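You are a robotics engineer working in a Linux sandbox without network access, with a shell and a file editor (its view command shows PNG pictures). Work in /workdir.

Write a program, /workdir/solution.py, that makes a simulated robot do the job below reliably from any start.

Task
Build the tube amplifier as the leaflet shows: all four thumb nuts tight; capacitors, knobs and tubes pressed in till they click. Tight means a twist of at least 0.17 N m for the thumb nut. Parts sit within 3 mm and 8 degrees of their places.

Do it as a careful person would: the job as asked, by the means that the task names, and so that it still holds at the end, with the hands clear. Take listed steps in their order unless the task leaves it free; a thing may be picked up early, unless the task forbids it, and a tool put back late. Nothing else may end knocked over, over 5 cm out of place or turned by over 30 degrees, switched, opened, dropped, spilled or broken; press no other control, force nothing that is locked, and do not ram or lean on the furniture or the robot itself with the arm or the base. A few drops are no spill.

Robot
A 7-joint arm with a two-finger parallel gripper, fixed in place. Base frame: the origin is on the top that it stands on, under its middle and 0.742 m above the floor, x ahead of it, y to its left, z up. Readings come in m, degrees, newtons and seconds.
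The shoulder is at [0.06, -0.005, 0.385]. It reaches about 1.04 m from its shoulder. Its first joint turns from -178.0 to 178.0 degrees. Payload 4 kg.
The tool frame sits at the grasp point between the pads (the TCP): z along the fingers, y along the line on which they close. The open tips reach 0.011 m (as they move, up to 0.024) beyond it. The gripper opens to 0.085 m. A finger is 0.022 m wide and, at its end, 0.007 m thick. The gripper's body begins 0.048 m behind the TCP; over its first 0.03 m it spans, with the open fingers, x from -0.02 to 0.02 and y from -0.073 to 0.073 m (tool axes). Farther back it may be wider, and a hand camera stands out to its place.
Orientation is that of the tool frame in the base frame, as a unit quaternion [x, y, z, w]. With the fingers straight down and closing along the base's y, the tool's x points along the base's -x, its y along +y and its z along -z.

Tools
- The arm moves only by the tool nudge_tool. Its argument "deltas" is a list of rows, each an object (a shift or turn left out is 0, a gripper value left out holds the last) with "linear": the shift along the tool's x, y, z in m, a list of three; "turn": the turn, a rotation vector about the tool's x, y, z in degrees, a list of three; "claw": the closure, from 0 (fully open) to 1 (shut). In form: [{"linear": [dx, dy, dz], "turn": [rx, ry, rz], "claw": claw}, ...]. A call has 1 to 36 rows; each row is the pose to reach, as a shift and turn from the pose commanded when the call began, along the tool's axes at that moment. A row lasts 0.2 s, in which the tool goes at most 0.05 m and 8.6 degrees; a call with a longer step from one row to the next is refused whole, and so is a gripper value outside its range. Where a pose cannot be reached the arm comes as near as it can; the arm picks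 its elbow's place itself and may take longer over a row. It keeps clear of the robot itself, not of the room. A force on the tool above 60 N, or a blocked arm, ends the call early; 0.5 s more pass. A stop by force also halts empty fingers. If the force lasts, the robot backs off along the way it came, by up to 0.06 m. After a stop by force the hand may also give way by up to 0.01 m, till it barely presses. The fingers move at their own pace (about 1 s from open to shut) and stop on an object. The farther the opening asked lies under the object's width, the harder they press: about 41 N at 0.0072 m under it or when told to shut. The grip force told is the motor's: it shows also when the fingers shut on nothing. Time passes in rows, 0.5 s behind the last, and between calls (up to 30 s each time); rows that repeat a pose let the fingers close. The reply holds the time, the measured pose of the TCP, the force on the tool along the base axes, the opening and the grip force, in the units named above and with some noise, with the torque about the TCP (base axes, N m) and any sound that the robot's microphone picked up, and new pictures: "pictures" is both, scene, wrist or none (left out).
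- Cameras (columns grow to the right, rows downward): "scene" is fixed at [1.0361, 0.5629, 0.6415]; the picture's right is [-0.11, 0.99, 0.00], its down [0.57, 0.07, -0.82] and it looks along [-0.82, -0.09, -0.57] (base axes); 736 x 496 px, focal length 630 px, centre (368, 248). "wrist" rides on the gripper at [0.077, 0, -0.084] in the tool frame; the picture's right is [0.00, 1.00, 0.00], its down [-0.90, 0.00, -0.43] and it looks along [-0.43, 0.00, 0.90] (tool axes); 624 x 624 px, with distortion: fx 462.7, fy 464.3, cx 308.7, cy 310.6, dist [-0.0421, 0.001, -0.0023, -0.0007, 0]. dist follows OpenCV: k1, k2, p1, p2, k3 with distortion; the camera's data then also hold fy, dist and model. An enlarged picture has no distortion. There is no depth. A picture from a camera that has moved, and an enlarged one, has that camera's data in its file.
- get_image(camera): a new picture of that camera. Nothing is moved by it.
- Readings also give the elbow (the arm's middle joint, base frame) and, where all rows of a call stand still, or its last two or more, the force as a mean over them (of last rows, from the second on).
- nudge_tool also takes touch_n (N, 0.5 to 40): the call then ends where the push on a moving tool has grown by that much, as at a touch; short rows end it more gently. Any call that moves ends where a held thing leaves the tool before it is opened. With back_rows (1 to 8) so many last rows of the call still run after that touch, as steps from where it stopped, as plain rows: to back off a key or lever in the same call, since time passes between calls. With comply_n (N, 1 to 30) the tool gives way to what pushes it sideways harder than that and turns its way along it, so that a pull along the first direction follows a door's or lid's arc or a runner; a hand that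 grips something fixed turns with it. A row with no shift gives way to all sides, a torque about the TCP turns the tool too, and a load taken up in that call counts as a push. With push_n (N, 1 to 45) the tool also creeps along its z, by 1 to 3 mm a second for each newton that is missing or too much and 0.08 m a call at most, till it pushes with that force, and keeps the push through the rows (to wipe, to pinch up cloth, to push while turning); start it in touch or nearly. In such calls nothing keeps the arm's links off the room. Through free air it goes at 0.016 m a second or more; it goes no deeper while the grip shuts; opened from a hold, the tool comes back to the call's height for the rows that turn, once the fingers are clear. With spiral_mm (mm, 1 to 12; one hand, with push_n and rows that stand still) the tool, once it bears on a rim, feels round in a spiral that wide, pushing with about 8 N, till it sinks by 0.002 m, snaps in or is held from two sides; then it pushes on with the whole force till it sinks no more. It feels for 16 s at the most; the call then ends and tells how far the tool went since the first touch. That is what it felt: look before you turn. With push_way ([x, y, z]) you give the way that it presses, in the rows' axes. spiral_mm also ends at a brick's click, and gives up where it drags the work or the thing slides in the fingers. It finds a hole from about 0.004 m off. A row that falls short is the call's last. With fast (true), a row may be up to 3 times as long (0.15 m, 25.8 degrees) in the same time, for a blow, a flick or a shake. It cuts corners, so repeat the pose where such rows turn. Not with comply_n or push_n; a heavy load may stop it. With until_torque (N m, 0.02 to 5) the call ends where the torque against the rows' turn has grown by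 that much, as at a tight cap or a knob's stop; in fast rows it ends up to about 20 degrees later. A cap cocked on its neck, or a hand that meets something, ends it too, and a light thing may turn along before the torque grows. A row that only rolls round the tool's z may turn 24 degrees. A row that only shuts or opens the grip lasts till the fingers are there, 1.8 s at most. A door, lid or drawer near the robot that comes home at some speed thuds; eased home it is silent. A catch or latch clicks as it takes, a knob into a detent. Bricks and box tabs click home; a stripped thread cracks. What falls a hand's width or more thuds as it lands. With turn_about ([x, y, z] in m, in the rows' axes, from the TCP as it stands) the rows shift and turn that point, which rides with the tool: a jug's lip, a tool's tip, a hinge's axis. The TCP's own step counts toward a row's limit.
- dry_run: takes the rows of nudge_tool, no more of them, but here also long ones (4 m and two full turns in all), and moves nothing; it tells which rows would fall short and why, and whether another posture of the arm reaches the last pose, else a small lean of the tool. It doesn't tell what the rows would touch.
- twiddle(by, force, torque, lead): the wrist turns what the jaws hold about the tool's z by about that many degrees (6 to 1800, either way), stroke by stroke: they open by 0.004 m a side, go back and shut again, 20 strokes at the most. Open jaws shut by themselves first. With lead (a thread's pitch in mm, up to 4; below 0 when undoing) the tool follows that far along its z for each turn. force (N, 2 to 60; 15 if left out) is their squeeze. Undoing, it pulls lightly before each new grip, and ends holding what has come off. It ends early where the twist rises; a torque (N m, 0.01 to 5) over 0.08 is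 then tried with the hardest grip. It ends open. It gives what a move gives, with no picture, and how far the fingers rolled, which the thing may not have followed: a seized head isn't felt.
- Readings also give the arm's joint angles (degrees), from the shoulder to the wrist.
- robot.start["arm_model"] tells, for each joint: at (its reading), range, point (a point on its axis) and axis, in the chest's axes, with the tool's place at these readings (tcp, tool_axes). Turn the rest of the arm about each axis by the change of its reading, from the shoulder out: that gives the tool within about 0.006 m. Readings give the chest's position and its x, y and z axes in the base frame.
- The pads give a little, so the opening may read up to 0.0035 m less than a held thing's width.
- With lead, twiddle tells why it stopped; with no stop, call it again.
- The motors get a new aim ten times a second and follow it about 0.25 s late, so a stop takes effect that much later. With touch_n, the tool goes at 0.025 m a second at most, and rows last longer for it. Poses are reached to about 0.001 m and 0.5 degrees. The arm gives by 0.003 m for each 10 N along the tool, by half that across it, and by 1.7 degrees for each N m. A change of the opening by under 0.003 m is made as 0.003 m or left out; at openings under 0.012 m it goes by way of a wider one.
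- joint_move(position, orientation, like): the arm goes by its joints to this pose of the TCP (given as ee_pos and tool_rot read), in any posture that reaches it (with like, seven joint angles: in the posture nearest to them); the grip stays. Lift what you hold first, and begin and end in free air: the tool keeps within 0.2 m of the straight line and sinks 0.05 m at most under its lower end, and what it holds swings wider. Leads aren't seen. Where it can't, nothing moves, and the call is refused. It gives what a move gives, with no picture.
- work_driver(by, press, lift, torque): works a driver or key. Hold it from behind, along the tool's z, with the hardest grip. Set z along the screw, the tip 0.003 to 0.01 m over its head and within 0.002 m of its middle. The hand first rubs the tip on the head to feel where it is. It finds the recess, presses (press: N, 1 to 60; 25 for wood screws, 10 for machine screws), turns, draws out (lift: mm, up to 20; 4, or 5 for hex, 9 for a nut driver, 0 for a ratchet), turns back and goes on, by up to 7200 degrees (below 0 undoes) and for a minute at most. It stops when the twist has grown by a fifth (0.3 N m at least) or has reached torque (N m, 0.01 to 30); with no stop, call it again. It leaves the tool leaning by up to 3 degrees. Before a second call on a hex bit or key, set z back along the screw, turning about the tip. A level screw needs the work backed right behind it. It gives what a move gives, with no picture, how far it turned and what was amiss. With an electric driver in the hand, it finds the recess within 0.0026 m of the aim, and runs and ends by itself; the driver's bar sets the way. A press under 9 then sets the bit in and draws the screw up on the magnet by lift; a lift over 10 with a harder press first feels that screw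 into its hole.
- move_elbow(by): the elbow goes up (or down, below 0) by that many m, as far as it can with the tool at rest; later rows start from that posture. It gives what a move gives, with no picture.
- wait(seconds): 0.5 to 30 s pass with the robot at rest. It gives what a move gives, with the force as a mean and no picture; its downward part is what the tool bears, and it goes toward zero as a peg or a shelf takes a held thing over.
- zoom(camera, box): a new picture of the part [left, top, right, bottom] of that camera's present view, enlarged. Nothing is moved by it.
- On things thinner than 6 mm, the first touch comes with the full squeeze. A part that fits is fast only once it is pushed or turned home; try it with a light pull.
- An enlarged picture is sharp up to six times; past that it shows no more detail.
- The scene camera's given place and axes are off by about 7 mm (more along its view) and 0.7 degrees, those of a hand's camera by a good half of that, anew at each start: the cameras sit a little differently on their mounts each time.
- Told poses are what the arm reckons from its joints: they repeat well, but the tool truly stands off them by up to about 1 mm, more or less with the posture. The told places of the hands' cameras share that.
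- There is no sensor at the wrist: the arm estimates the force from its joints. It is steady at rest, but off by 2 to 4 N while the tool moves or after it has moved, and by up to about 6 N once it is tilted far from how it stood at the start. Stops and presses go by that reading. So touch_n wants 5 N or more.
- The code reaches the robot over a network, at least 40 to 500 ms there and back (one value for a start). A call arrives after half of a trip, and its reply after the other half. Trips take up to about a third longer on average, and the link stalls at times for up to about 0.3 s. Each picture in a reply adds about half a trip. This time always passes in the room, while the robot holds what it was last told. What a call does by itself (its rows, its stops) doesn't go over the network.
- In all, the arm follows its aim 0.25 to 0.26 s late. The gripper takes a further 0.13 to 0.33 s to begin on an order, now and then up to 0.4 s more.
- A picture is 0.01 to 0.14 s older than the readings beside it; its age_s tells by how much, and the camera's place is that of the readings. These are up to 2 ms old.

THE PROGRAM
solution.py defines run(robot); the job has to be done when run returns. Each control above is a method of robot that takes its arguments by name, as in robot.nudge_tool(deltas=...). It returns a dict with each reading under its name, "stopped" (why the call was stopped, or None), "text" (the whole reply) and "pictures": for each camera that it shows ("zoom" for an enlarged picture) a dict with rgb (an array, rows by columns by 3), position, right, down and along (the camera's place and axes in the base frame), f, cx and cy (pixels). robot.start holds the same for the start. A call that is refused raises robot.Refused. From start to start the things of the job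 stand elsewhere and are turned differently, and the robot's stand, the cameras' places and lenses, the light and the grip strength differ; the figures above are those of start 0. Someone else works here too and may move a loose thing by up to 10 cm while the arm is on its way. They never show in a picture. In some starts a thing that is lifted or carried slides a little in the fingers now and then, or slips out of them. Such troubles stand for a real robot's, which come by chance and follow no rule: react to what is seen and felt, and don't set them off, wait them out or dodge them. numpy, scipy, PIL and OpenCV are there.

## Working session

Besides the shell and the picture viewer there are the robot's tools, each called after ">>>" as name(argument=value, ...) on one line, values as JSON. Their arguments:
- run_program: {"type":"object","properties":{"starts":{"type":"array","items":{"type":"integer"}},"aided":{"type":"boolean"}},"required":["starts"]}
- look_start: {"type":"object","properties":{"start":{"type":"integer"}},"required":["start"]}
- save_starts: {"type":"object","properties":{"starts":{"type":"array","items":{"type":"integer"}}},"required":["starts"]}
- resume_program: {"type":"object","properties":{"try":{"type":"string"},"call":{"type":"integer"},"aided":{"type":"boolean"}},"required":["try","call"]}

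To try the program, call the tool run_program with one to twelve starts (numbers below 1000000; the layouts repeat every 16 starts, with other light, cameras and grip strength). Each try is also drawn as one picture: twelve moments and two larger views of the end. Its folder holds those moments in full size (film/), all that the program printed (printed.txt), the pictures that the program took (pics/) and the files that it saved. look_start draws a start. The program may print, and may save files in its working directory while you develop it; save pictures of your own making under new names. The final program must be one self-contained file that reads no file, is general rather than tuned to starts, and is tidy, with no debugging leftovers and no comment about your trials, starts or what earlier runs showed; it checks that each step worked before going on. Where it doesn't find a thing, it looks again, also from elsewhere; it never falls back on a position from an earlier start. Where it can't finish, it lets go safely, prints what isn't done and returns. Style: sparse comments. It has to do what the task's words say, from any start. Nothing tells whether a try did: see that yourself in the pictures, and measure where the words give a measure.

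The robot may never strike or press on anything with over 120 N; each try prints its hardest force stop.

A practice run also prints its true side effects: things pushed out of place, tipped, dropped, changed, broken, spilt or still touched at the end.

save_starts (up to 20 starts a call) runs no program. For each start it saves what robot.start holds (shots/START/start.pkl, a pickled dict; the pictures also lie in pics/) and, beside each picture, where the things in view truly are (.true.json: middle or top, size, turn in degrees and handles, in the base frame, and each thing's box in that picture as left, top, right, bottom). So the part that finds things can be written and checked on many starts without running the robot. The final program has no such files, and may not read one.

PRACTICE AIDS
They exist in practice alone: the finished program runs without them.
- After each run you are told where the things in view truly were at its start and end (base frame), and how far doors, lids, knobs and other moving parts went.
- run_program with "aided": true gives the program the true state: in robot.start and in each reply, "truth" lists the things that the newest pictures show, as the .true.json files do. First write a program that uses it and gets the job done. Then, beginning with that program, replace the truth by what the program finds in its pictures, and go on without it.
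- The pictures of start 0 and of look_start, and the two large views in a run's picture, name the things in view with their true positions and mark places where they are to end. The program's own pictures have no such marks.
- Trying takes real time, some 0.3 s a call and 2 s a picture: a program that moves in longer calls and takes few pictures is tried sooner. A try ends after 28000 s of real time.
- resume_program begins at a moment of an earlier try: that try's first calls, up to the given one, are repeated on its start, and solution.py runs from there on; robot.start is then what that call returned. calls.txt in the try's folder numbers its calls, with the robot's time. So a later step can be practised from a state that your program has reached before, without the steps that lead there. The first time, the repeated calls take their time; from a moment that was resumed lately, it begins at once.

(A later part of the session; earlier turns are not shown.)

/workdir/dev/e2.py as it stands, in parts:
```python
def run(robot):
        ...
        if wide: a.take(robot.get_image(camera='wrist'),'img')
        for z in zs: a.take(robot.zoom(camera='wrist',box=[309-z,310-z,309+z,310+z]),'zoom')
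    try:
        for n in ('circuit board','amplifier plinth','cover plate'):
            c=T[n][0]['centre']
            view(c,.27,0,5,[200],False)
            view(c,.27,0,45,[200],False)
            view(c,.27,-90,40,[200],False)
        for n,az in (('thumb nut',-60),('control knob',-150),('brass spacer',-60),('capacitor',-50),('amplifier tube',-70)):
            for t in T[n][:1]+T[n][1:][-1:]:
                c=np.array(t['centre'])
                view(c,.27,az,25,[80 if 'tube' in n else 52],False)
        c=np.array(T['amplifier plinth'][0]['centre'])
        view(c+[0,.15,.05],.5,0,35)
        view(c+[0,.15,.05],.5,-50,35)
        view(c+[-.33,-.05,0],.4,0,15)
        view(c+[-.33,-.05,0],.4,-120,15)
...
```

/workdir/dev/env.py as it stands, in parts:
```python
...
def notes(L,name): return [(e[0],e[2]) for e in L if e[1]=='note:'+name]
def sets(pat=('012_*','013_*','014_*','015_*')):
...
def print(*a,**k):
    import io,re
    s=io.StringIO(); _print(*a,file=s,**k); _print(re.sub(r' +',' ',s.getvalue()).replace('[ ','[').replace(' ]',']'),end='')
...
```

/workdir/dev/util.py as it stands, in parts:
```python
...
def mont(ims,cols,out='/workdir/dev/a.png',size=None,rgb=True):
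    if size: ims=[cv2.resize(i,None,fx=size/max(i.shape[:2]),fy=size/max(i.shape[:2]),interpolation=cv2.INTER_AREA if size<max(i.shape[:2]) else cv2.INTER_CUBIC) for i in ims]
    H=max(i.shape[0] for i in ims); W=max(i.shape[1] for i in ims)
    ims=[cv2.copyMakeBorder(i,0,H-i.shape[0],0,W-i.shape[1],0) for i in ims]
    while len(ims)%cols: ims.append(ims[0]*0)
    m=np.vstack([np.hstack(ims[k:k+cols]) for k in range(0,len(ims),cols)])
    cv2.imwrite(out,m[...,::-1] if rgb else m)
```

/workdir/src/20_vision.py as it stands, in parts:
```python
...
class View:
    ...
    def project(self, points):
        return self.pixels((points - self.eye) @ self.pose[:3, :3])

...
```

```bash
cd /workdir; cat src/20_vision.py src/25_finding.py src/30_bench.py src/35_survey.py
```

```text
# ---------------------------------------------------------------- seeing

class View:
    """One picture, freed of distortion. mount corrects the place that its camera is told to have."""

    def __init__(self, picture, mount):
        self.rgb = np.asarray(picture["rgb"], np.uint8)
        self.focal = np.array([picture["f"], picture.get("fy", picture["f"])], float)
        self.centre = np.array([picture["cx"], picture["cy"]]) - 0.5
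        if picture.get("dist") is not None:
            K = np.array([[self.focal[0], 0, self.centre[0]], [0, self.focal[1], self.centre[1]], [0, 0, 1]])
            maps = cv2.initUndistortRectifyMap(K, np.array(picture["dist"], float), None, K,
                                               self.rgb.shape[1::-1], cv2.CV_32F)
            self.rgb = cv2.remap(self.rgb, *maps, cv2.INTER_CUBIC, borderMode=cv2.BORDER_REPLICATE)
        axes = Rotation.from_matrix(np.array([picture[key] for key in ("right", "down", "along")]).T)
        self.told = pose(1000 * np.array(picture["position"]), axes.as_matrix())
        self.clear = np.ones(self.rgb.shape[:2], np.uint8)
        self.blurred = {}
        self.remount(mount)

    def remount(self, mount):
        self.pose = self.told @ mount
        self.eye = self.pose[:3, 3]

    def pixels(self, local):
        return local[..., :2] / np.maximum(local[..., 2:], 1) * self.focal + self.centre

    def project(self, points):
        return self.pixels((points - self.eye) @ self.pose[:3, :3])

    def on_plane(self, pixels, height):
        flat = (np.asarray(pixels, float) - self.centre) / self.focal
        ray = flat @ self.pose[:3, :2].T + self.pose[:3, 2]
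        return self.eye + ray * (height - self.eye[2]) / ray[..., 2:]

    def scale(self, point):
        """Pixels per mm at that point."""
        return self.focal[0] / max((point - self.eye) @ self.pose[:3, 2], 1)

    def soft(self, sigma):
        if sigma not in self.blurred:
            self.blurred[sigma] = cv2.GaussianBlur(self.rgb.astype(np.float32), (0, 0), sigma)
        return self.blurred[sigma]

    def shows(self, pixels):
        return sample(self.clear, pixels, cv2.INTER_NEAREST, cv2.BORDER_CONSTANT) > 0

    def cover(self, corners):
        """Marks what lies behind a convex body as not seen."""
        hull = cv2.convexHull(np.clip(self.project(corners), -3e4, 3e4).astype(np.int32))
        cv2.fillConvexPoly(self.clear, hull, 0)


def sample(image, pixels, how=cv2.INTER_LINEAR, border=cv2.BORDER_REPLICATE):
    flat = np.asarray(pixels, np.float32).reshape(-1, 2)
    padded = np.zeros((len(flat) // 256 + 1, 256, 2), np.float32)
    padded.reshape(-1, 2)[:len(flat)] = np.clip(flat, -3e4, 3e4)
    values = cv2.remap(image, padded, None, how, borderMode=border)
    return values.reshape(-1, *image.shape[2:])[:len(flat)].reshape(np.shape(pixels)[:-1] + image.shape[2:])


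def edge_offsets(view, pixels, normals, reach):
    """How far along each normal the clearest edge within reach lies, in pixels, and its contrast."""
    sigma = 0.7 if reach < 12 else 1.5
    steps = np.linspace(-1.2, 1.2, 49) * reach
    along = normals[:, ::-1] * [1, -1]
    spots = pixels[:, None] + steps[:, None] * normals[:, None]
    profile = sum(sample(view.soft(sigma), spots + k * sigma * along[:, None]) for k in (-2, 0, 2)) / 3
    step = steps[1] - steps[0]
    slope = norm(ndimage.gaussian_filter1d(profile, max(0.6 / step, 0.7), axis=1, order=1, mode="nearest")) / step
    inner = slope[:, 1:-1]
    peaks = np.where((inner >= slope[:, :-2]) & (inner > slope[:, 2:]), inner, 0)
    best = np.argmax(np.sqrt(peaks) * np.exp(-0.7 * (steps[1:-1] / reach) ** 2), axis=1)
    rows = np.arange(len(best))
    before, top, after = slope[rows, best], slope[rows, best + 1], slope[rows, best + 2]
    between = np.clip(0.5 * (before - after) / np.minimum(before - 2 * top + after, -1e-6), -0.5, 0.5)
    return steps[best + 1] + between * step, peaks[rows, best]


def seen_outline(view, shape, T, others=()):
    """The points of the shape's outline, with their tangents, that the view shows if it stands at T."""
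    points, tangents = shape.outline(apply(inverse(T), view.eye))
    world = apply(T, points)
    keep = view.shows(view.project(world))
    keep[keep] = ~hidden(world[keep], view.eye, placed(shape.opaque, T) + list(others))
    return points[keep], tangents[keep]


def fit_edges(sights, spread, reaches):
    """Finds the numbers x that lay outlines on the pictures' edges.

    A sight is (view, points, tangents, locate), where locate(x) takes the points to the camera's frame.
    spread is how far x may be from zero, reaches how far to look for an edge (mm) in each round.
    Returns x and the share of the points that lie on an edge.
    """
    spread = np.array(spread, float)
    x = np.zeros(len(spread))
    sights = [sight for sight in sights if len(sight[1])]
    if not sights:
        return x, 0.0
    for reach in reaches:
        slopes, misses, contrasts, widths = [], [], [], []
        for view, points, tangents, locate in sights:
            local = apply(locate(x), points)
            pixels = view.pixels(local)
            normals = unit(view.pixels(apply(locate(x), points + 0.1 * tangents)) - pixels)[:, ::-1] * [1, -1]
            width = max(reach * view.focal[0] / np.median(local[:, 2]), 2.0)
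            miss, contrast = edge_offsets(view, pixels, normals, width)
            moved = [view.pixels(apply(locate(x + 0.01 * e), points)) for e in np.eye(len(x))]
            slopes.append(np.sum((moved - pixels) * normals, axis=-1).T / 0.01)
            misses.append(miss)
            contrasts.append(contrast)
            widths.append(np.full(len(miss), width))
        J, miss, contrast, width = map(np.concatenate, (slopes, misses, contrasts, widths))
        trust = contrast ** 2 / (contrast ** 2 + 9) / (0.5 * width) ** 2
        change = 0 * x
        for tight in (1, 0.6, 0.4, 0.25, 0.2, 0.2):
            weight = trust / (1 + ((miss - J @ change) / (tight * width)) ** 2) ** 2
            change = np.linalg.solve(J.T * weight @ J + np.diag(spread ** -2), J.T @ (weight * miss) - x / spread ** 2)
        x = x + change
    return x, np.mean((np.abs(miss - J @ change) < 0.4 * width) & (contrast > 1.5))


def nudged(T, x, axes=np.eye(3)):
    """T shifted by x[:3] and turned about its own origin by x[3:], both along the given axes."""
    return pose(T[:3, 3] + axes @ x[:3], rot(axes @ x[3:6]) @ T[:3, :3])


def fit_pose(views, shape, T, spread, reaches, others=(), axes=np.eye(3)):
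    """Refines the pose of a shape; returns it with the share of its outline that was found."""
    sights = [(view, *seen_outline(view, shape, T, others),
               lambda x, back=inverse(view.pose): back @ nudged(T, x, axes)) for view in views]
    x, share = fit_edges(sights, np.maximum(spread, 1e-4), reaches)
    return nudged(T, x, axes), share


# ---------------------------------------------------------------- finding

def tones(rgb):
    """Redness, blueness and lightness, as logarithms."""
    red, green, blue = np.moveaxis(np.log(np.asarray(rgb, np.float32) + 8), -1, 0)
    return red - green, blue - green, (red + green + blue) / 3


def is_blue(view):
    red, blue, _ = tones(view.soft(1.5))
    return (blue - red > 0.33) & (blue > 0.05)


def is_green(view):
    red, blue, _ = tones(view.soft(1.5))
    return (red < -0.35) & (blue < -0.05)


def patches(mask):
    """The mask's larger patches, each filled out to its convex hull."""
    solid = cv2.morphologyEx(mask.astype(np.uint8), cv2.MORPH_OPEN, np.ones((3, 3)))
    filled = np.zeros(mask.shape, np.float32)
    for contour in cv2.findContours(solid, cv2.RETR_EXTERNAL, cv2.CHAIN_APPROX_SIMPLE)[0]:
        if cv2.contourArea(contour) > 400:
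            cv2.fillConvexPoly(filled, cv2.convexHull(contour), 1)
    return filled


def grid(half_x, half_y, step):
    x, y = np.meshgrid(*(np.arange(-(half // step), half // step + 1) * step for half in (half_x, half_y)))
    return np.stack([x, y, 0 * x], -1)


def find_rectangle(views, test, size, frame, half):
    """The level rectangle near the frame that the colour test fills best: its pose and the share filled."""
    step = size[1] / 45
    points = apply(frame, grid(half, half, step))
    seen = np.array([view.shows(view.project(points)) for view in views])
    votes = np.array([sample(patches(test(view) & (view.clear > 0)), view.project(points)) for view in views])
    mask = (votes * seen).sum(0) > 0.55 * seen.sum(0)
    layers = np.dstack([mask, ~mask & seen.any(0)]).astype(np.float32)
    middle = len(mask) // 2
    inner = np.round(np.array(size) / step / 2 - 0.5).astype(int) * 2 + 1
    found = []
    for angle in range(-90, 90, 2):
        level = cv2.warpAffine(layers, cv2.getRotationMatrix2D((middle, middle), angle, 1), mask.shape)
        inside, whole = (cv2.boxFilter(level, -1, tuple(box.tolist()), normalize=False, borderType=cv2.BORDER_CONSTANT)
                         for box in (inner, inner + 10))
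        score = inside @ [1, -1] + (whole - inside) @ [-1, 0.3]
        row, column = np.unravel_index(score.argmax(), score.shape)
        found.append((score.max(), angle, column - middle, row - middle, inside[row, column, 0] / inner.prod()))
    _, angle, x, y, share = max(found)
    return frame @ turned(angle * Z) @ pose([x * step, y * step, 0]), share


def either_way(views, shape, T, spread, others=()):
    """Fits a shape that may stand either way round."""
    fits = [fit_pose(views, shape, T @ turned(angle * Z), spread, [7, 5, 3, 2, 1.5], others) for angle in (0, 180)]
    return max(fits, key=lambda fit: fit[1])


# ---------------------------------------------------------------- moving and looking

class Thing:
    def __init__(self, shape, T):
        self.shape, self.T = shape, T

    @property
    def solids(self):
        return placed(self.shape.solids, self.T)


class Bench:
    """What is known of the workbench, and the arm's ways over it."""

    def __init__(self, robot):
        self.robot, self.arm = robot, Arm(robot)
        self.mount, self.mat = None, None
        self.things = []
        self.held, self.grip = None, None
        self.unknown = [block(0, 0, 3000, 3000, -100, 90)]

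    def obstacles(self, *without):
        solids = STAND + self.unknown
        if self.mat is not None:
            solids += placed([TABLE, *MAT.solids, *FITTINGS], self.mat)
        return solids + [solid for thing in self.things if thing not in (self.held, *without) for solid in thing.solids]

    def body(self, gap=None):
        """The hand and what it holds, as spheres."""
        spheres = hand_spheres(self.arm.gap if gap is None else gap)
        if self.held:
            load = self.held.shape.spheres
            spheres = np.concatenate([spheres, np.c_[apply(self.grip, load[:, :3]), load[:, 3]]])
        return spheres

    def routes(self, goal, gap):
        """Ways to goal, as the poses to rise to and to sink from, whose first and last legs are free."""
        arm, solids = self.arm, self.obstacles()
        for outward, height in itertools.product((0, 70), (0, 110, 160, 220, 320, 420)):
            stops = []
            for T, body in ((arm.aim, self.body()), (goal, self.body(gap))):
                out = (T[:3, 3] - arm.shoulder) * [1, 1, 0]
                top = shifted(T, max(height - T[2, 3], 0) * Z + outward * np.sign(520 - norm(out)) * unit(out))
                room = clearance(np.array([T, *arm.line(T, top, 10)]), body, solids, 15)
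                if room.min() >= room[0] - 1:
                    stops.append(top)
            if len(stops) == 2:
                yield stops

    def travel(self, goal, gap=None, beyond=None):
        """Goes to goal through free air, into a posture from which the arm can go on to beyond."""
        arm, solids = self.arm, self.obstacles()
        beyond = goal if beyond is None else beyond
        body, ideal = np.concatenate([self.body(), self.body(gap)]), arm.posture(beyond)

        def path(*stops):
            return np.concatenate([arm.line(a, b, 12, 4) for a, b in zip(stops, stops[1:])])

        def usable(q):
            return np.all((q > np.minimum(JOINT_SPAN[0], q[0] - 3)) & (q < np.maximum(JOINT_SPAN[1], q[0] + 3)))

        for rise, sink in self.routes(goal, gap):
            if clearance(path(rise, sink), body, solids, 15).min() >= 15:
                q = arm.track(arm.joints, path(arm.aim, rise, sink, goal, beyond))
                if usable(q) and strain(q[-1]) < min(strain(ideal) + 1, 100):
                    print('  travel', q[-1].round(), end=' ')  #D
                    return self.glide([rise, sink, goal], gap)
        for rise, sink in self.routes(goal, gap):
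            up, down = arm.track(arm.joints, path(arm.aim, rise)), arm.track(ideal, path(beyond, goal, sink))
            swept = np.array([arm.links(q)[0] for q in np.linspace(up[-1], down[-1], 50)])
            if usable(up) and strain(down).max() < 100 and clearance(swept, body, solids, 40).min() >= 40:
                print('  JOINTS', ideal.round(), end=' ')  #D
                self.glide([rise])
                try:
                    if arm.by_joints(sink, down[-1]):
                        raise Trouble("the arm was stopped on its way")
                except self.robot.Refused:
                    raise Trouble("the arm found no way") from None
                return self.glide([sink, sink, goal], gap)
        raise Trouble("there is no free way")

    def glide(self, stops, gap=None):
        """Runs straight from stop to stop; the fingers move between the first two."""
        arm, poses, gaps = self.arm, [], []
        for k, (a, b) in enumerate(zip([arm.aim, *stops], stops)):
            leg = [] if np.allclose(a, b) else [a] * bool(poses) + list(arm.line(a, b))
            if k == 1 and gap is not None and abs(gap - arm.gap) > 2:
                leg += [b] * int(3 + abs(gap - arm.gap) / 17 - len(leg))
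            poses += leg
            gaps += [gap if k else None] * len(leg)
        stopped = arm.follow(poses, gaps)
        print('->', arm.joints.round(), round(arm.reply['time']), stopped or '')  #D
        if stopped:
            print(arm.reply['text'])  #D
            raise Trouble(f"the arm stopped on its way ({stopped})")

    def viewpoints(self, point, distance, wanted, wide, without):
        """Tool poses from which the camera sees the point from about the wanted side, the best first."""
        arm, wanted = self.arm, unit(wanted)
        leans = [0 * X] + [lean * rot(side * Z) @ X for lean in (10, 20, 32, 45) for side in range(0, 360, 45)]
        sides = rot(swing(Z, wanted)) @ rot(leans)
        slants = [(0, 0), (6, 0)] if wide else list(itertools.product((-3, 9, 20), (-16, 0, 16)))
        rays = rot([[up, across, 0] for up, across in slants])
        rolls = rot(np.arange(0, 360, 20)[:, None] * Z) @ DOWN
        cameras = sides[:, None, None] @ rolls[:, None] @ np.swapaxes(rays, 1, 2)
        eyes = point + distance * sides[:, None, None, :, 2]
        cameras = pose(eyes, cameras).reshape(-1, 4, 4)
        poses = cameras @ inverse(LENS)
        q = arm.posture(poses)
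        cost = (angle_between(cameras[:, :3, 3] - point, wanted) / 6 + norm(q - arm.joints) / 80 + 1.5 * strain(q)
                + angle_between(poses[:, :3, 2], -Z) / 60)
        poses = poses[np.argsort(cost)[:np.sum(cost < 100)]]
        solids = self.obstacles()
        screens = [solid for solid in self.obstacles(*without) if solid.distance(point) > 1]
        for first in range(0, len(poses), 40):
            some = poses[first:first + 40]
            free = clearance(some, self.body(None if self.held else OPEN), solids) > 18
            yield from some[free & ~hidden(point, (some @ LENS)[:, :3, 3], screens)]

    def picture(self, point=None, half=None):
        """A picture from the hand's camera: all that it sees, or half mm round a point."""
        size = np.array(self.robot.start["pictures"]["wrist"]["rgb"].shape[1::-1])
        mount = np.eye(4) if self.mount is None else self.mount
        low, span = np.zeros(2), size
        if half:
            whole = View(self.robot.start["pictures"]["wrist"], mount)
            local = apply(inverse(self.arm.pose @ LENS @ mount), point)
            span = np.clip(2 * half * whole.focal[0] / local[2], size / 6, size)
            low = np.clip(whole.pixels(local) - span / 2, 0, size - span)
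        box = np.round(np.r_[low, low + span]).astype(int).tolist()
        view = View(self.robot.zoom(camera="wrist", box=box)["pictures"]["zoom"], mount)
        view.tool = view.told @ inverse(LENS)
        view.blinds = placed(hand_blinds(self.arm.gap), view.tool)
        for solid in view.blinds:
            view.cover(solid.corners(10 if self.mount is None else 1))
        return view

    def look(self, point, distance, wanted=Z, half=None, without=()):
        for goal in itertools.islice(self.viewpoints(point, distance, wanted, half is None, without), 0, 30, 10):
            try:
                self.travel(goal, None if self.held else OPEN)
                return self.picture(point, half)
            except Trouble as trouble:  #D
                print('look', trouble)  #D
            except Trouble:
                continue
        raise Trouble("no place to look from")


# ---------------------------------------------------------------- surveying

def find_mat(bench):
    views = [View(bench.robot.start["pictures"]["scene"], np.eye(4))]
    for bearing in (45, 20, 65, 0):
        spot = bench.arm.shoulder * [1, 1, 0] + rot(bearing * Z) @ X * 520
        for _ in range(3):
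            views.append(bench.look(spot, 640))
            T, share = find_rectangle(views, is_blue, (840, 320), pose([300, 300, 4]), 900)
            print('mat', T[:3, 3], heading(T[:3, 0]), share)  #D
            if share < 0.4:
                break
            if norm(T[:3, 3] - spot) < 50 and share > 0.75:
                return T if T[:3, 1] @ (T[:3, 3] - bench.arm.shoulder) > 0 else T @ turned(180 * Z)
            spot = T[:3, 3]
    raise Trouble("the mat is not to be seen")


def fit_mount(views, T, mount):
    """Refines the board's pose and the camera's mount together, by the board and the open fingers."""
    points, tangents = pad_edges(OPEN)
    for reaches, fingers in (([5, 4, 3], False), ([2, 1.5, 1], False), ([1.5, 1, 1], True), ([1, 0.7, 0.5], True)):
        sights = []
        for view in views:
            view.remount(mount)
            sights.append((view, *seen_outline(view, BOARD, T),
                           lambda x, told=view.told: inverse(told @ nudged(mount, x[6:])) @ nudged(T, x)))
            pixels = view.project(apply(view.tool, points))
            inside = fingers & np.all((pixels > 6) & (pixels < np.subtract(view.clear.shape[::-1], 7)), axis=1)
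            sights.append((view, points[inside], tangents[inside], lambda x: inverse(LENS @ nudged(mount, x[6:]))))
        x, share = fit_edges(sights, [9, 9, 9, 0.01, 0.01, 3, 9, 9, 9, 1, 1, 1], reaches)
        T, mount = nudged(T, x), nudged(mount, x[6:])
    return T, mount, share


def calibrate(bench):
    """Finds how the hand's camera truly sits, from views of the board; returns the board's pose."""
    for spot in ((-230, 40), (0, 0), (250, 0), (-100, -220), (200, -220)):
        T, share = find_rectangle([bench.look(apply(bench.mat, [*spot, 0]), 420)], is_green, (200, 115), bench.mat, 600)
        if share > 0.7:
            break
    views, seen = [], []
    for lean, side, distance in ((0, 0, 260), (28, -110, 300), (25, -10, 270), (20, 60, 300), (25, 180, 260)):
        view = bench.look(T[:3, 3], distance, bench.mat[:3, :3] @ rot(side * Z) @ rot(lean * Y) @ Z)
        T, _ = find_rectangle([view], is_green, (200, 115), T, 240)
        T, share = either_way([view], BOARD, T, [9, 9, 15, 0, 0, 3])
        print('board', T[:3, 3], share)  #D
        if share < 0.8:
            raise Trouble("the board is not to be seen")
        views.append(view)
        seen.append(T[:3, 3])
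    slopes = np.concatenate([np.c_[np.eye(3), -view.told[:3, :3]] for view in views])
    x = np.linalg.lstsq(slopes, np.concatenate(seen), rcond=None)[0]
    T, mount = pose(x[:3], T[:3, :3]), pose(x[3:])
    T, mount, share = fit_mount(views, T, mount)
    print('mount', mount[:3, 3], rotvec(mount[:3, :3]), share, T[:3, 3])  #D
    if share < 0.7:
        raise Trouble("the views of the board do not agree")
    bench.mount = mount
    return T


SURVEY = [(-270, 40), (-200, -200), (30, -250), (300, -250), (380, -30), (340, 200), (90, 110), (-90, 110), (60, -80)]
```

```bash
cd /workdir; cat dev/b.sh dev/logger.py dev/tail.py dev/util.py dev/env.py dev/fake.py dev/e7.py dev/tab.py; tail -15 runs/013_start11*/out.txt; ls runs runs/013_start11*
```

```text
#!/bin/bash
# dev build: b.sh [experiment.py]
cd /workdir; cat src/*.py dev/logger.py $1 dev/tail.py > solution.py; python3 -m py_compile solution.py && python3 -m pyflakes solution.py 2>/dev/null | grep -v "redefinition\|imported but" ; n=$(ls -d runs/* | tail -1 | cut -c6-8); mkdir -p bak; cp solution.py bak/sol_after_$n.py

import pickle, time
np.set_printoptions(precision=2, suppress=True, linewidth=170)
class Logged:
    def __init__(s, robot):
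        s._r = robot; s.start = robot.start; s.Refused = robot.Refused; s.n = 0
        s.f = open('log.pkl', 'wb'); s.put('start', {}, robot.start)
    def put(s, name, kw, r):
        r = dict(r)
        if r.get('pictures'):
            r['pictures'] = {k: {**v, 'rgb': cv2.imencode('.png', v['rgb'])[1]} for k, v in r['pictures'].items()}
        pickle.dump((s.n, name, kw, r), s.f); s.f.flush()
    def note(s, name, **kw):
        pickle.dump((s.n, 'note:' + name, kw, {}), s.f); s.f.flush()
    def __getattr__(s, name):
        fn = getattr(s._r, name)
        def call(**kw):
            s.n += 1
            r = fn(**kw); s.put(name, kw, r); return r
        return call
def true_frame(robot):
    d = robot.start['truth']
    b=[t for t in d if 'board' in t['name']][0]; p=[t for t in d if 'plate' in t['name']][0]
    v=np.subtract(p['centre'],b['centre']); a=np.degrees(np.arctan2(v[1],v[0])-np.arctan2(-55,530))
    R=rot(a*Z)
    return pose(1000*np.r_[b['centre'][:2],b['foot_top_z'][0]]-R@[-260,60,0],R)

_out = open('out.txt', 'w')
def print(*a, **k):
    import builtins, re, io
    s = io.StringIO(); builtins.print(*a, file=s, **k)
    _out.write(re.sub(r' +', ' ', s.getvalue()).replace('[ ', '[').replace(' ]', ']')); _out.flush()


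_run = run
def run(robot):
    import traceback
    global R
    R = Logged(robot)
    try: _run(R)
    except Exception: print(traceback.format_exc())
import pickle,cv2,glob,numpy as np,json
np.set_printoptions(precision=2, suppress=True, linewidth=170)
def load(run,pics=True):
    if isinstance(run,int): run=glob.glob(f'/workdir/runs/{run:03d}_*')[0]
    f=open(run+'/log.pkl','rb'); L=[]
    while True:
        try: e=pickle.load(f)
        except (EOFError,pickle.UnpicklingError): return L
        if pics:
            for v in (e[3].get('pictures') or {}).values(): v['rgb']=cv2.imdecode(v['rgb'],1)
        L.append(e)
def mont(ims,cols,out='/workdir/dev/a.png',size=None,rgb=True):
    if size: ims=[cv2.resize(i,None,fx=size/max(i.shape[:2]),fy=size/max(i.shape[:2]),interpolation=cv2.INTER_AREA if size<max(i.shape[:2]) else cv2.INTER_CUBIC) for i in ims]
    H=max(i.shape[0] for i in ims); W=max(i.shape[1] for i in ims)
    ims=[cv2.copyMakeBorder(i,0,H-i.shape[0],0,W-i.shape[1],0) for i in ims]
    while len(ims)%cols: ims.append(ims[0]*0)
    m=np.vstack([np.hstack(ims[k:k+cols]) for k in range(0,len(ims),cols)])
    cv2.imwrite(out,m[...,::-1] if rgb else m)
import glob,sys
sys.path.insert(0,'/workdir/dev')
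from util import *
exec(compile(''.join(open(f).read() for f in sorted(glob.glob('/workdir/src/*.py'))),'ALL','exec'))
def true_pose(r,name,k=0):
    t=[t for t in r['truth'] if name in t['name']][k]
    return pose(1000*np.r_[t['centre'][:2],t['foot_top_z'][0]],rot(t['yaw']*Z))
def draw(view,pts,img=None,k=1,col=(255,0,0)):
    if img is None: img=cv2.resize(view.rgb,None,fx=k,fy=k,interpolation=cv2.INTER_CUBIC)
    for p in (view.project(pts)+.5)*k-.5:
        if np.abs(p).max()<1e4: cv2.circle(img,(int(p[0]*16),int(p[1]*16)),14,col,-1,cv2.LINE_AA,4)
    return img
def views_of(L,mount=np.eye(4)):
    """call number -> View with finger masks"""
    V={}; gap=85
    for e in L:
        if 'finger_gap' in e[3]: gap=min(85,1000*e[3]['finger_gap'])
        if e[1]=='zoom' and e[2]['camera']=='wrist':
            v=View(e[3]['pictures']['zoom'],mount); v.tool=v.told@inverse(LENS); v.blinds=placed(hand_blinds(gap),v.tool); v.gap=gap; v.n=e[0]
            for s in v.blinds: v.cover(s.corners(1))
            V[e[0]]=v
    return V
def notes(L,name): return [(e[0],e[2]) for e in L if e[1]=='note:'+name]
def sets(pat=('012_*','013_*','014_*','015_*')):
    for run in sorted(sum((glob.glob('/workdir/runs/'+p) for p in pat),[])):
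        L=load(run); c=notes(L,'calib')
        if not c: continue
        k,c=c[0]; import os
        if not os.path.exists(run+'/cal.pkl'):
            views=[v for i,v in views_of(L,c['mount']).items() if i<=k][-5:]
            pickle.dump(fit_mount(views,c['board'],c['mount']),open(run+'/cal.pkl','wb'))
        if run.split('/')[-1]<'014': c['M']=c['M']@pose([0,10,0])
        c['board'],c['mount'],c['share']=pickle.load(open(run+'/cal.pkl','rb'))
        yield run.split('start')[-1],L,c,views_of(L,c['mount'])
_print=print
def print(*a,**k):
    import io,re
    s=io.StringIO(); _print(*a,file=s,**k); _print(re.sub(r' +',' ',s.getvalue()).replace('[ ','[').replace(' ]',']'),end='')
def wire(view,solids,img,k=1,col=(255,0,0)):
    for s in solids:
        if s.is_round:
            a=np.linspace(0,2*np.pi,25); lines=[np.c_[np.cos(a),np.sin(a),0*a+z] for z in (-1,1)]+[np.linspace([np.cos(t),np.sin(t),-1],[np.cos(t),np.sin(t),1],30) for t in a[::3]]*int(s.half[2]>100)
        else:
            C=np.array(list(itertools.product((-1,1),repeat=3))); lines=[np.linspace(a,b,12) for a in C for b in C if (b-a).sum()==2 and np.abs(b-a).sum()==2]
        for l in lines:
            P=apply(s.T,l*s.half); P=P[(P-view.eye)@view.pose[:3,2]>30]
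            if len(P)>1: cv2.polylines(img,[(((view.project(P)+.5)*k-.5)*16).astype(np.int32)],False,col,1,cv2.LINE_AA,4)
    return img
# kinematic stand-in for the robot, to shake out bugs offline
from env import *
exec(open('/workdir/dev/logger.py').read().split('_out =')[0])
class Fake:
    class Refused(Exception): pass
    def __init__(s,n):
        s.start=pickle.load(open(f'/workdir/shots/{n}/start.pkl','rb')); s.r=dict(s.start); s.a=Arm(s); s.jm=0
        s.start['truth']=json.load(open(f'/workdir/shots/{n}/pics/000_scene.true.json'))['things']
    def put(s,T,q,dt):
        r=s.r=dict(s.r); r.update({'ee_pos':T[:3,3]/1000,'tool_rot':Rotation.from_matrix(T[:3,:3]).as_quat(),'joint angles':q,'time':r['time']+dt,'stopped':None,'text':''}); s.a.read(r); return r
    def nudge_tool(s,deltas,**k):
        P=[s.a.pose@pose(1000*np.array(d['linear']),rot(d['turn'])) for d in deltas]
        for a,b in zip([s.a.pose]+P,P): assert norm((a-b)[:3,3])<50 and norm(rotvec(a[:3,:3].T@b[:3,:3]))<8.6
        r=s.put(P[-1],s.a.track(s.a.joints,np.repeat(P,2,0))[-1],.7+.2*len(P))
        if 'claw' in deltas[-1]: r['finger_gap']=.0853*(1-deltas[-1]['claw'])
        return r
    def joint_move(s,position,orientation,like):
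        s.jm+=1
        return s.put(pose(1000*np.array(position),Rotation.from_quat(orientation).as_matrix()),np.array(like),1+np.abs(like-s.a.joints).max()/21)
def run(robot):
    b=Bench(robot); M=true_frame(robot)
    b.mat=find_mat(b); print((inverse(M)@b.mat)[:3,3],heading((inverse(M)@b.mat)[:3,0]))
    T=calibrate(b); b.mat[2,3]=T[2,3]
    robot.note('calib',mount=b.mount,mat=b.mat,board=T,M=M)
    for s in SURVEY:
        b.look(apply(b.mat,[*s,0]),400); robot.note('survey')
    todo=[t for t in robot.start['truth'] if t['size'][0]<.05]
    a=b.arm
    while todo:
        t=min(todo,key=lambda t:norm(1000*np.array(t['centre'])-a.pose[:3,3])); todo.remove(t)
        c=1000*np.array(t['centre']); out=unit((c-a.shoulder)*[1,1,0]); side=np.cross(Z,out)
        s0=np.sign(((a.pose@LENS)[:3,3]-c)@side)
        if not t['tilt'] and t['name'] in ('brass spacer','thumb nut') and len(todo)%2: continue
        for d in [s0*side]+[-out]*(t['tilt']>50)+[-s0*side]:
            try: b.look(c,250,Z+.5*d,60 if 'tube' in t['name'] else 42); robot.note('close',t=t)
            except Trouble as e: print(e)
    for T in (pose([400,100,200],DOWN),pose([1100,100,200],DOWN),pose([150,100,20],rot(90*Z)@DOWN)):
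        r=robot.dry_run(deltas=a.rows(a.line(a.aim,T,100,40))); print({k:v for k,v in r.items() if k!='truth'})
import json,pickle,numpy as np,sys
for i in map(int,sys.argv[1:]):
    d=json.load(open(f'shots/{i}/pics/000_scene.true.json'))['things']
    s=pickle.load(open(f'shots/{i}/start.pkl','rb'))
    p=[t for t in d if 'plinth' in t['name']][0]
    a=np.radians(p['yaw']); R=np.array([[np.cos(a),np.sin(a)],[-np.sin(a),np.cos(a)]])
    c=np.array(p['centre'][:2]); z0=p['foot_top_z'][0]
    print('== ',i,'plinth',p['centre'],p['yaw'],'z0',z0,'robot',np.round(R@(np.array([.06,0])-c)*1000),'ee',s['ee_pos'])
    out={}
    for t in d:
        if t is p: continue
        q=R@(np.array(t['centre'][:2])-c)*1000
        out.setdefault(t['name'].split()[-1],[]).append(f"({q[0]:.0f},{q[1]:.0f},{(t['centre'][2]-z0)*1000:.0f}"+(f" t{t['tilt']}" if t['tilt'] else '')+(f" y{(t['yaw']-p['yaw']+180)%360-180:.0f}" if t['tilt']>50 or t['name'].split()[-1] in('board','plate') else '')+")")
    print('   ',' '.join(k+''.join(v) for k,v in out.items()))
travel 5 None [38. 44. -32. 125. 27. 3. 43.] [62. 38. 0. 126. -82. 20. 148.] 69
travel 4 None [71. 45. -21. 99. 20. 33. 26.] [85. 42. -0. 100. -9. 31. 51.] 70
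travel 5 None [73. 60. -13. 56. 17. 63. 21.] [78. 59. 0. 57. 5. 61. 27.] 72
travel 6 None [74. 45. 5. 113. 14. -11. -16.] [71. 45. -0. 113. -1. -10. 0.] 74
travel 4 None [53. 57. -15. 66. 5. 48. -12.] [60. 56. 0. 67. -11. 49. -3.] 76
travel 5 None [49. 78. -31. 34. -9. 45. -6.] [57. 76. -0. 35. -46. 50. 6.] 78
travel 3 None [56. 62. -21. 65. -3. 28. -10.] [66. 60. 0. 66. -37. 32. 11.] 79
travel 9 None [72. 77. -17. 22. 19. 71. 33.] [74. 76. -0. 22. 1. 70. 36.] 82
travel 10 None [44. 64. -12. 48. 16. 69. 31.] [48. 64. -0. 49. 4. 68. 37.] 85
travel 7 None [25. 62. -10. 56. -2. 63. 4.] [29. 61. -0. 56. -12. 63. 9.] 87
travel 4 None [31. 80. -10. 16. 3. 70. 17.] [33. 79. 0. 17. -8. 70. 19.] 88
travel 4 None [46. 74. -4. 31. 7. 55. 2.] [47. 74. -0. 32. 3. 55. 3.] 90
{'stopped': None, 'text': 'every row is in reach', 'every row is in reach': '', 'pictures': {}}
{'stopped': None, 'text': 'would fall short: row 2, 3, 4, 5, 6, 7 (row 2: joint 4 at its end (1 is at the shoulder); short by 0.055 m and 10.0 degrees; no clear posture reaches the last pose from here)', 'would fall short': 'row 2, 3, 4, 5, 6, 7 (row 2: joint 4 at its end (1 is at the shoulder); short by 0.055 m and 10.0 degrees; no clear posture reaches the last pose from here)', 'pictures': {}}
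{'stopped': None, 'text': 'would fall short: row 6, 7 (row 6: joint 4 at its end (1 is at the shoulder); short by 0.021 m and 4.0 degrees; no clear posture reaches the last pose from here)', 'would fall short': 'row 6, 7 (row 6: joint 4 at its end (1 is at the shoulder); short by 0.021 m and 4.0 degrees; no clear posture reaches the last pose from here)', 'pictures': {}}
runs:
002_start14
003_start6
004_start6
006_start0
006_start1
006_start4
007_start4
008_start0
008_start11
008_start4
009_start6
010_start0
010_start11
010_start7
011_start11
012_start23
013_start11
013_start32
013_start35
013_start38
013_start40
013_start41
013_start42
013_start44
013_start45
013_start46
013_start47
013_start49

runs/013_start11:
cal.pkl
calls.txt
film
film.png
log.pkl
out.txt
pics
printed.txt
solution.py
```

View /workdir/start0/pics/000_scene.png

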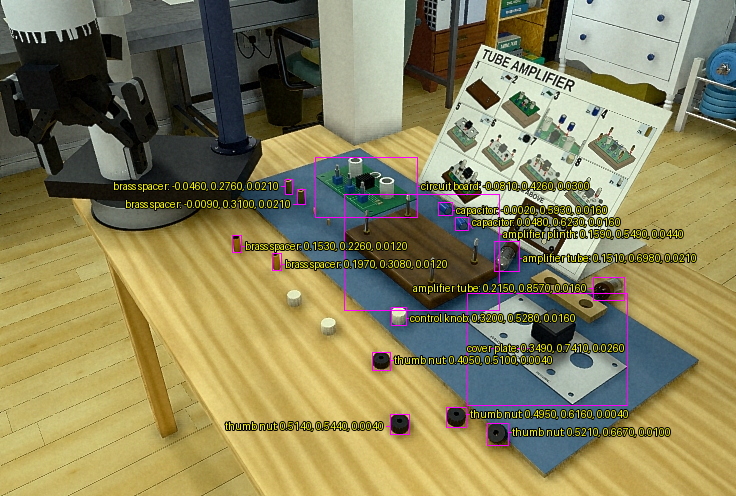

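```bash
cd /workdir; cat > dev/t.py <<'E'
from env import *
ims={}
for s,L,c,V in sets(('012_*','013_start11','013_start35','013_start38','013_start46')):
    for n,k in notes(L,'close'):
        t=k['t']; ims.setdefault(t['name'],[]).append((s,n,t,V[n]))
for k,v in ims.items(): print(k,len(v),v[0][2])
for name,f in (('amplifier tube','a'),('capacitor','b')):
    out=[]
    for s,n,t,v in ims[name][:40:2][:12]:
        im=v.rgb.copy(); cv2.putText(im,f"{s} {n} t{t['tilt']}",(5,30),0,1,(255,0,0),2); out.append(im)
    mont(out,4,f'dev/{f}.png',400)
E
python3 dev/t.py
```

```text
brass spacer 21 {'name': 'brass spacer', 'centre': [0.463, 0.074, 0.018], 'size': [0.013, 0.013, 0.028], 'yaw': -1.0, 'tilt': 0, 'foot_top_z': [0.004, 0.032]}
control knob 13 {'name': 'control knob', 'centre': [0.398, 0.007, 0.004], 'size': [0.023, 0.023, 0.017], 'yaw': 8.0, 'tilt': 0, 'foot_top_z': [-0.005, 0.012]}
capacitor 29 {'name': 'capacitor', 'centre': [0.366, 0.354, 0.013], 'size': [0.018, 0.018, 0.022], 'yaw': 133.0, 'tilt': 90, 'foot_top_z': [0.003, 0.023]}
amplifier tube 28 {'name': 'amplifier tube', 'centre': [0.607, 0.292, 0.017], 'size': [0.028, 0.028, 0.07], 'yaw': 153.0, 'tilt': 92, 'foot_top_z': [0.0, 0.035]}
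thumb nut 22 {'name': 'thumb nut', 'centre': [0.616, 0.055, 0.01], 'size': [0.025, 0.024, 0.012], 'yaw': -178.0, 'tilt': 0, 'foot_top_z': [0.004, 0.016]}
```

View /workdir/dev/a.png

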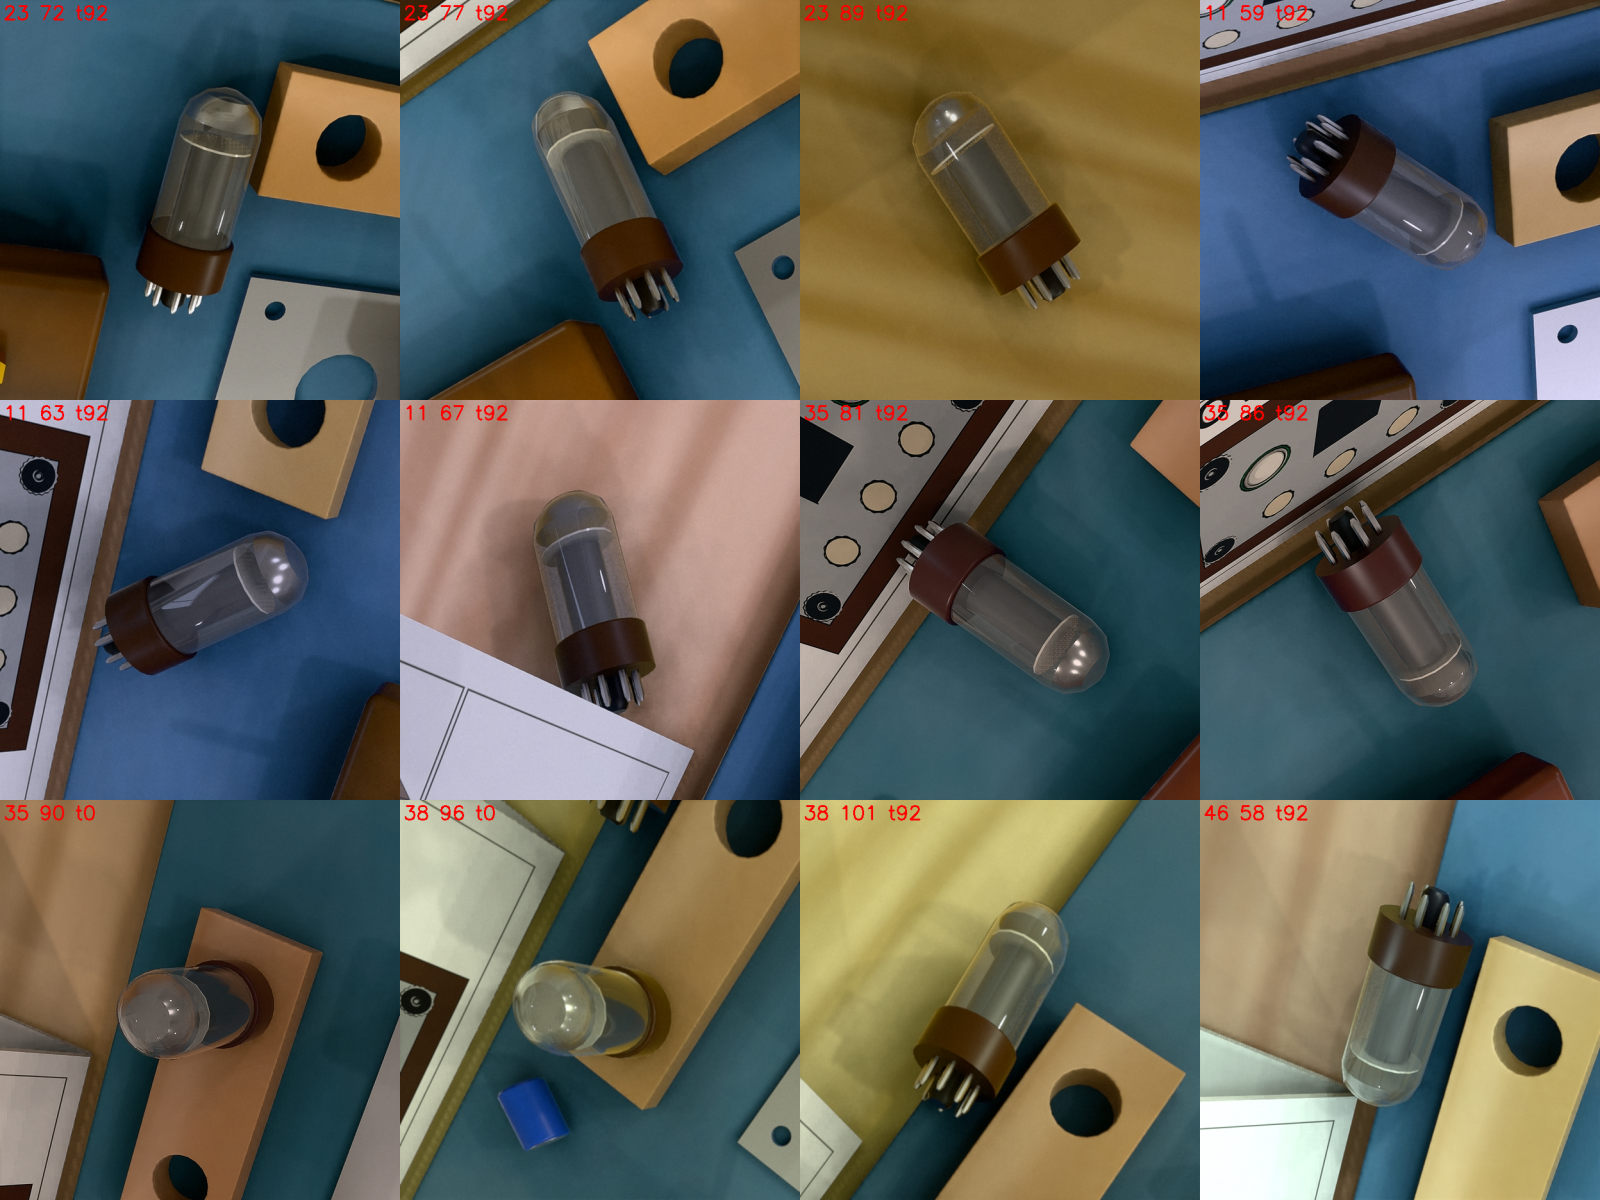

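View /workdir/dev/b.png

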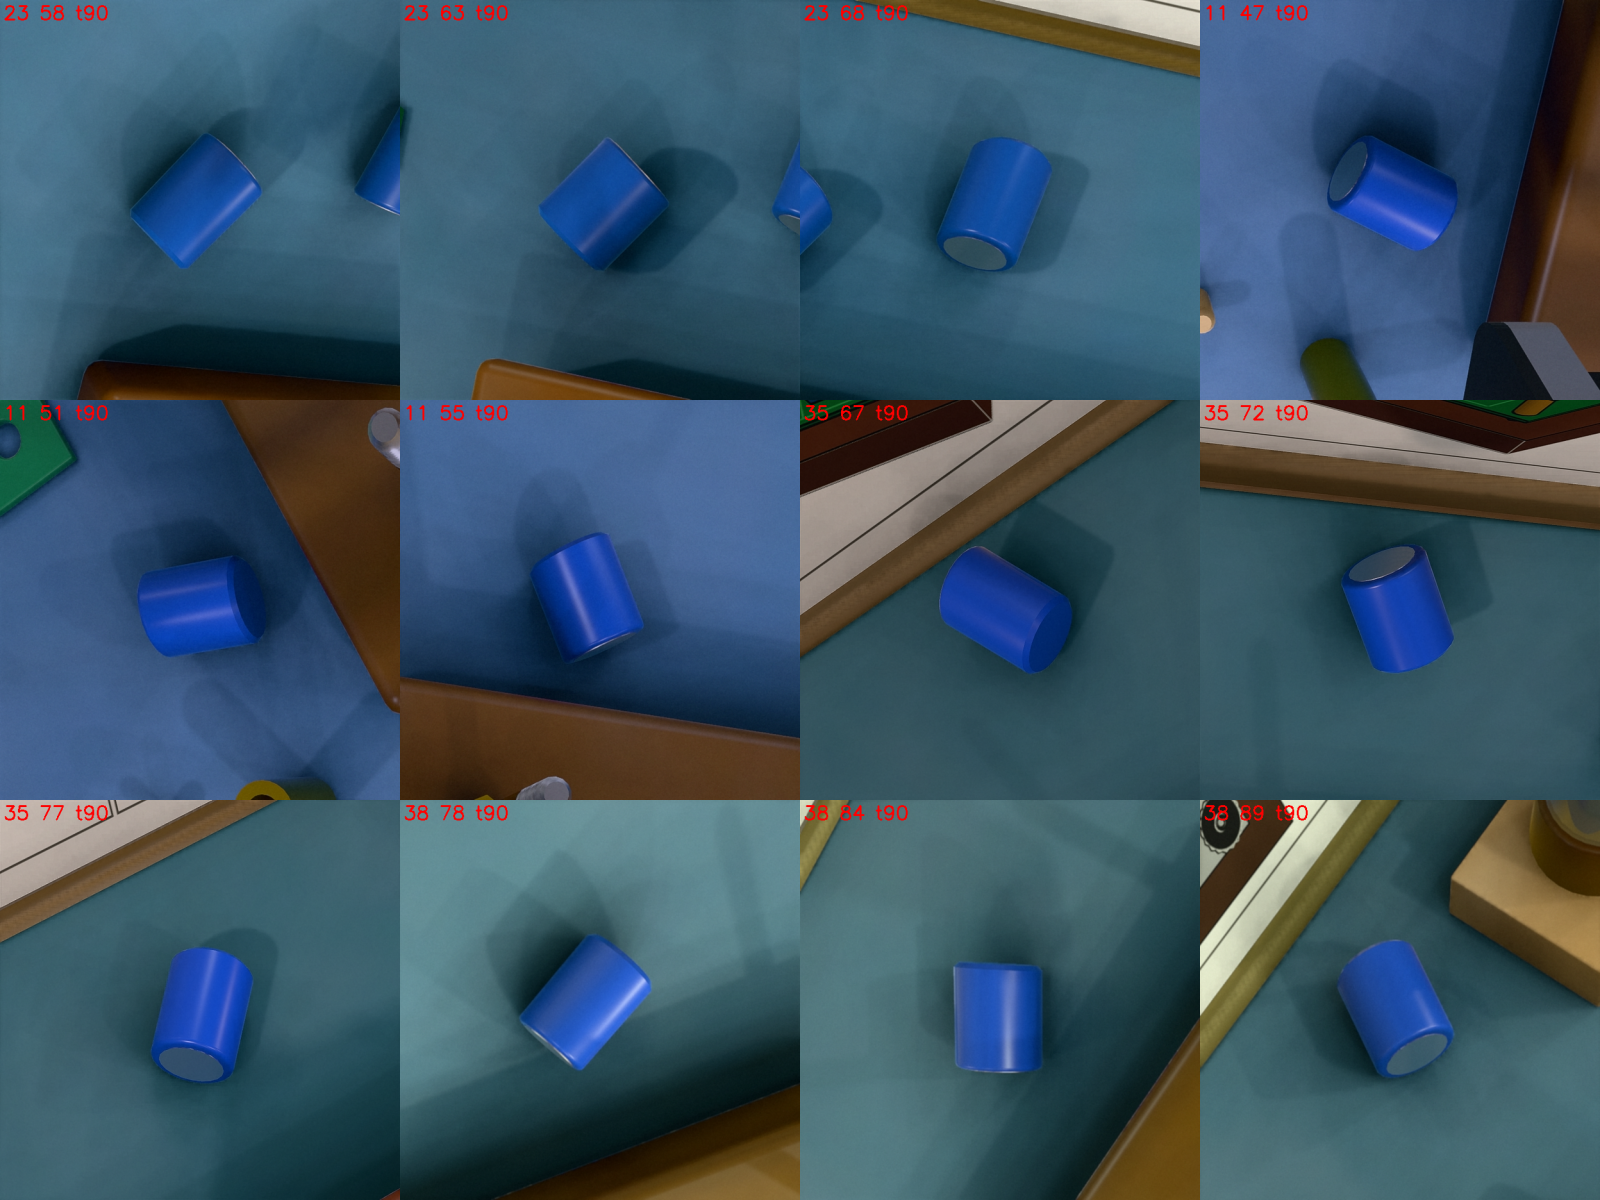

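```bash
cd /workdir; cat > dev/t.py <<'E'
from env import *
ims={}
for s,L,c,V in sets():
    for n,k in notes(L,'close'):
        t=k['t']; ims.setdefault(t['name'],[]).append((s,n,t,V[n]))
out=[]
for name in ('brass spacer','thumb nut','control knob'):
    A=ims[name]; A=[a for a in A if a[2]['tilt']][::2][:6]+[a for a in A if not a[2]['tilt']][::2 if 'knob' in name else 3]
    for s,n,t,v in (A+A)[:14]:
        p=v.project(1000*np.array(t['centre'])); im=cv2.getRectSubPix(v.rgb,(360,360),tuple(p)); cv2.putText(im,f"{s} {n} t{t['tilt']}",(5,30),0,1,(255,0,0),2); out.append(im)
mont(out,7,f'dev/a.png',220)
E
python3 dev/t.py
```

```text
(no output)
```

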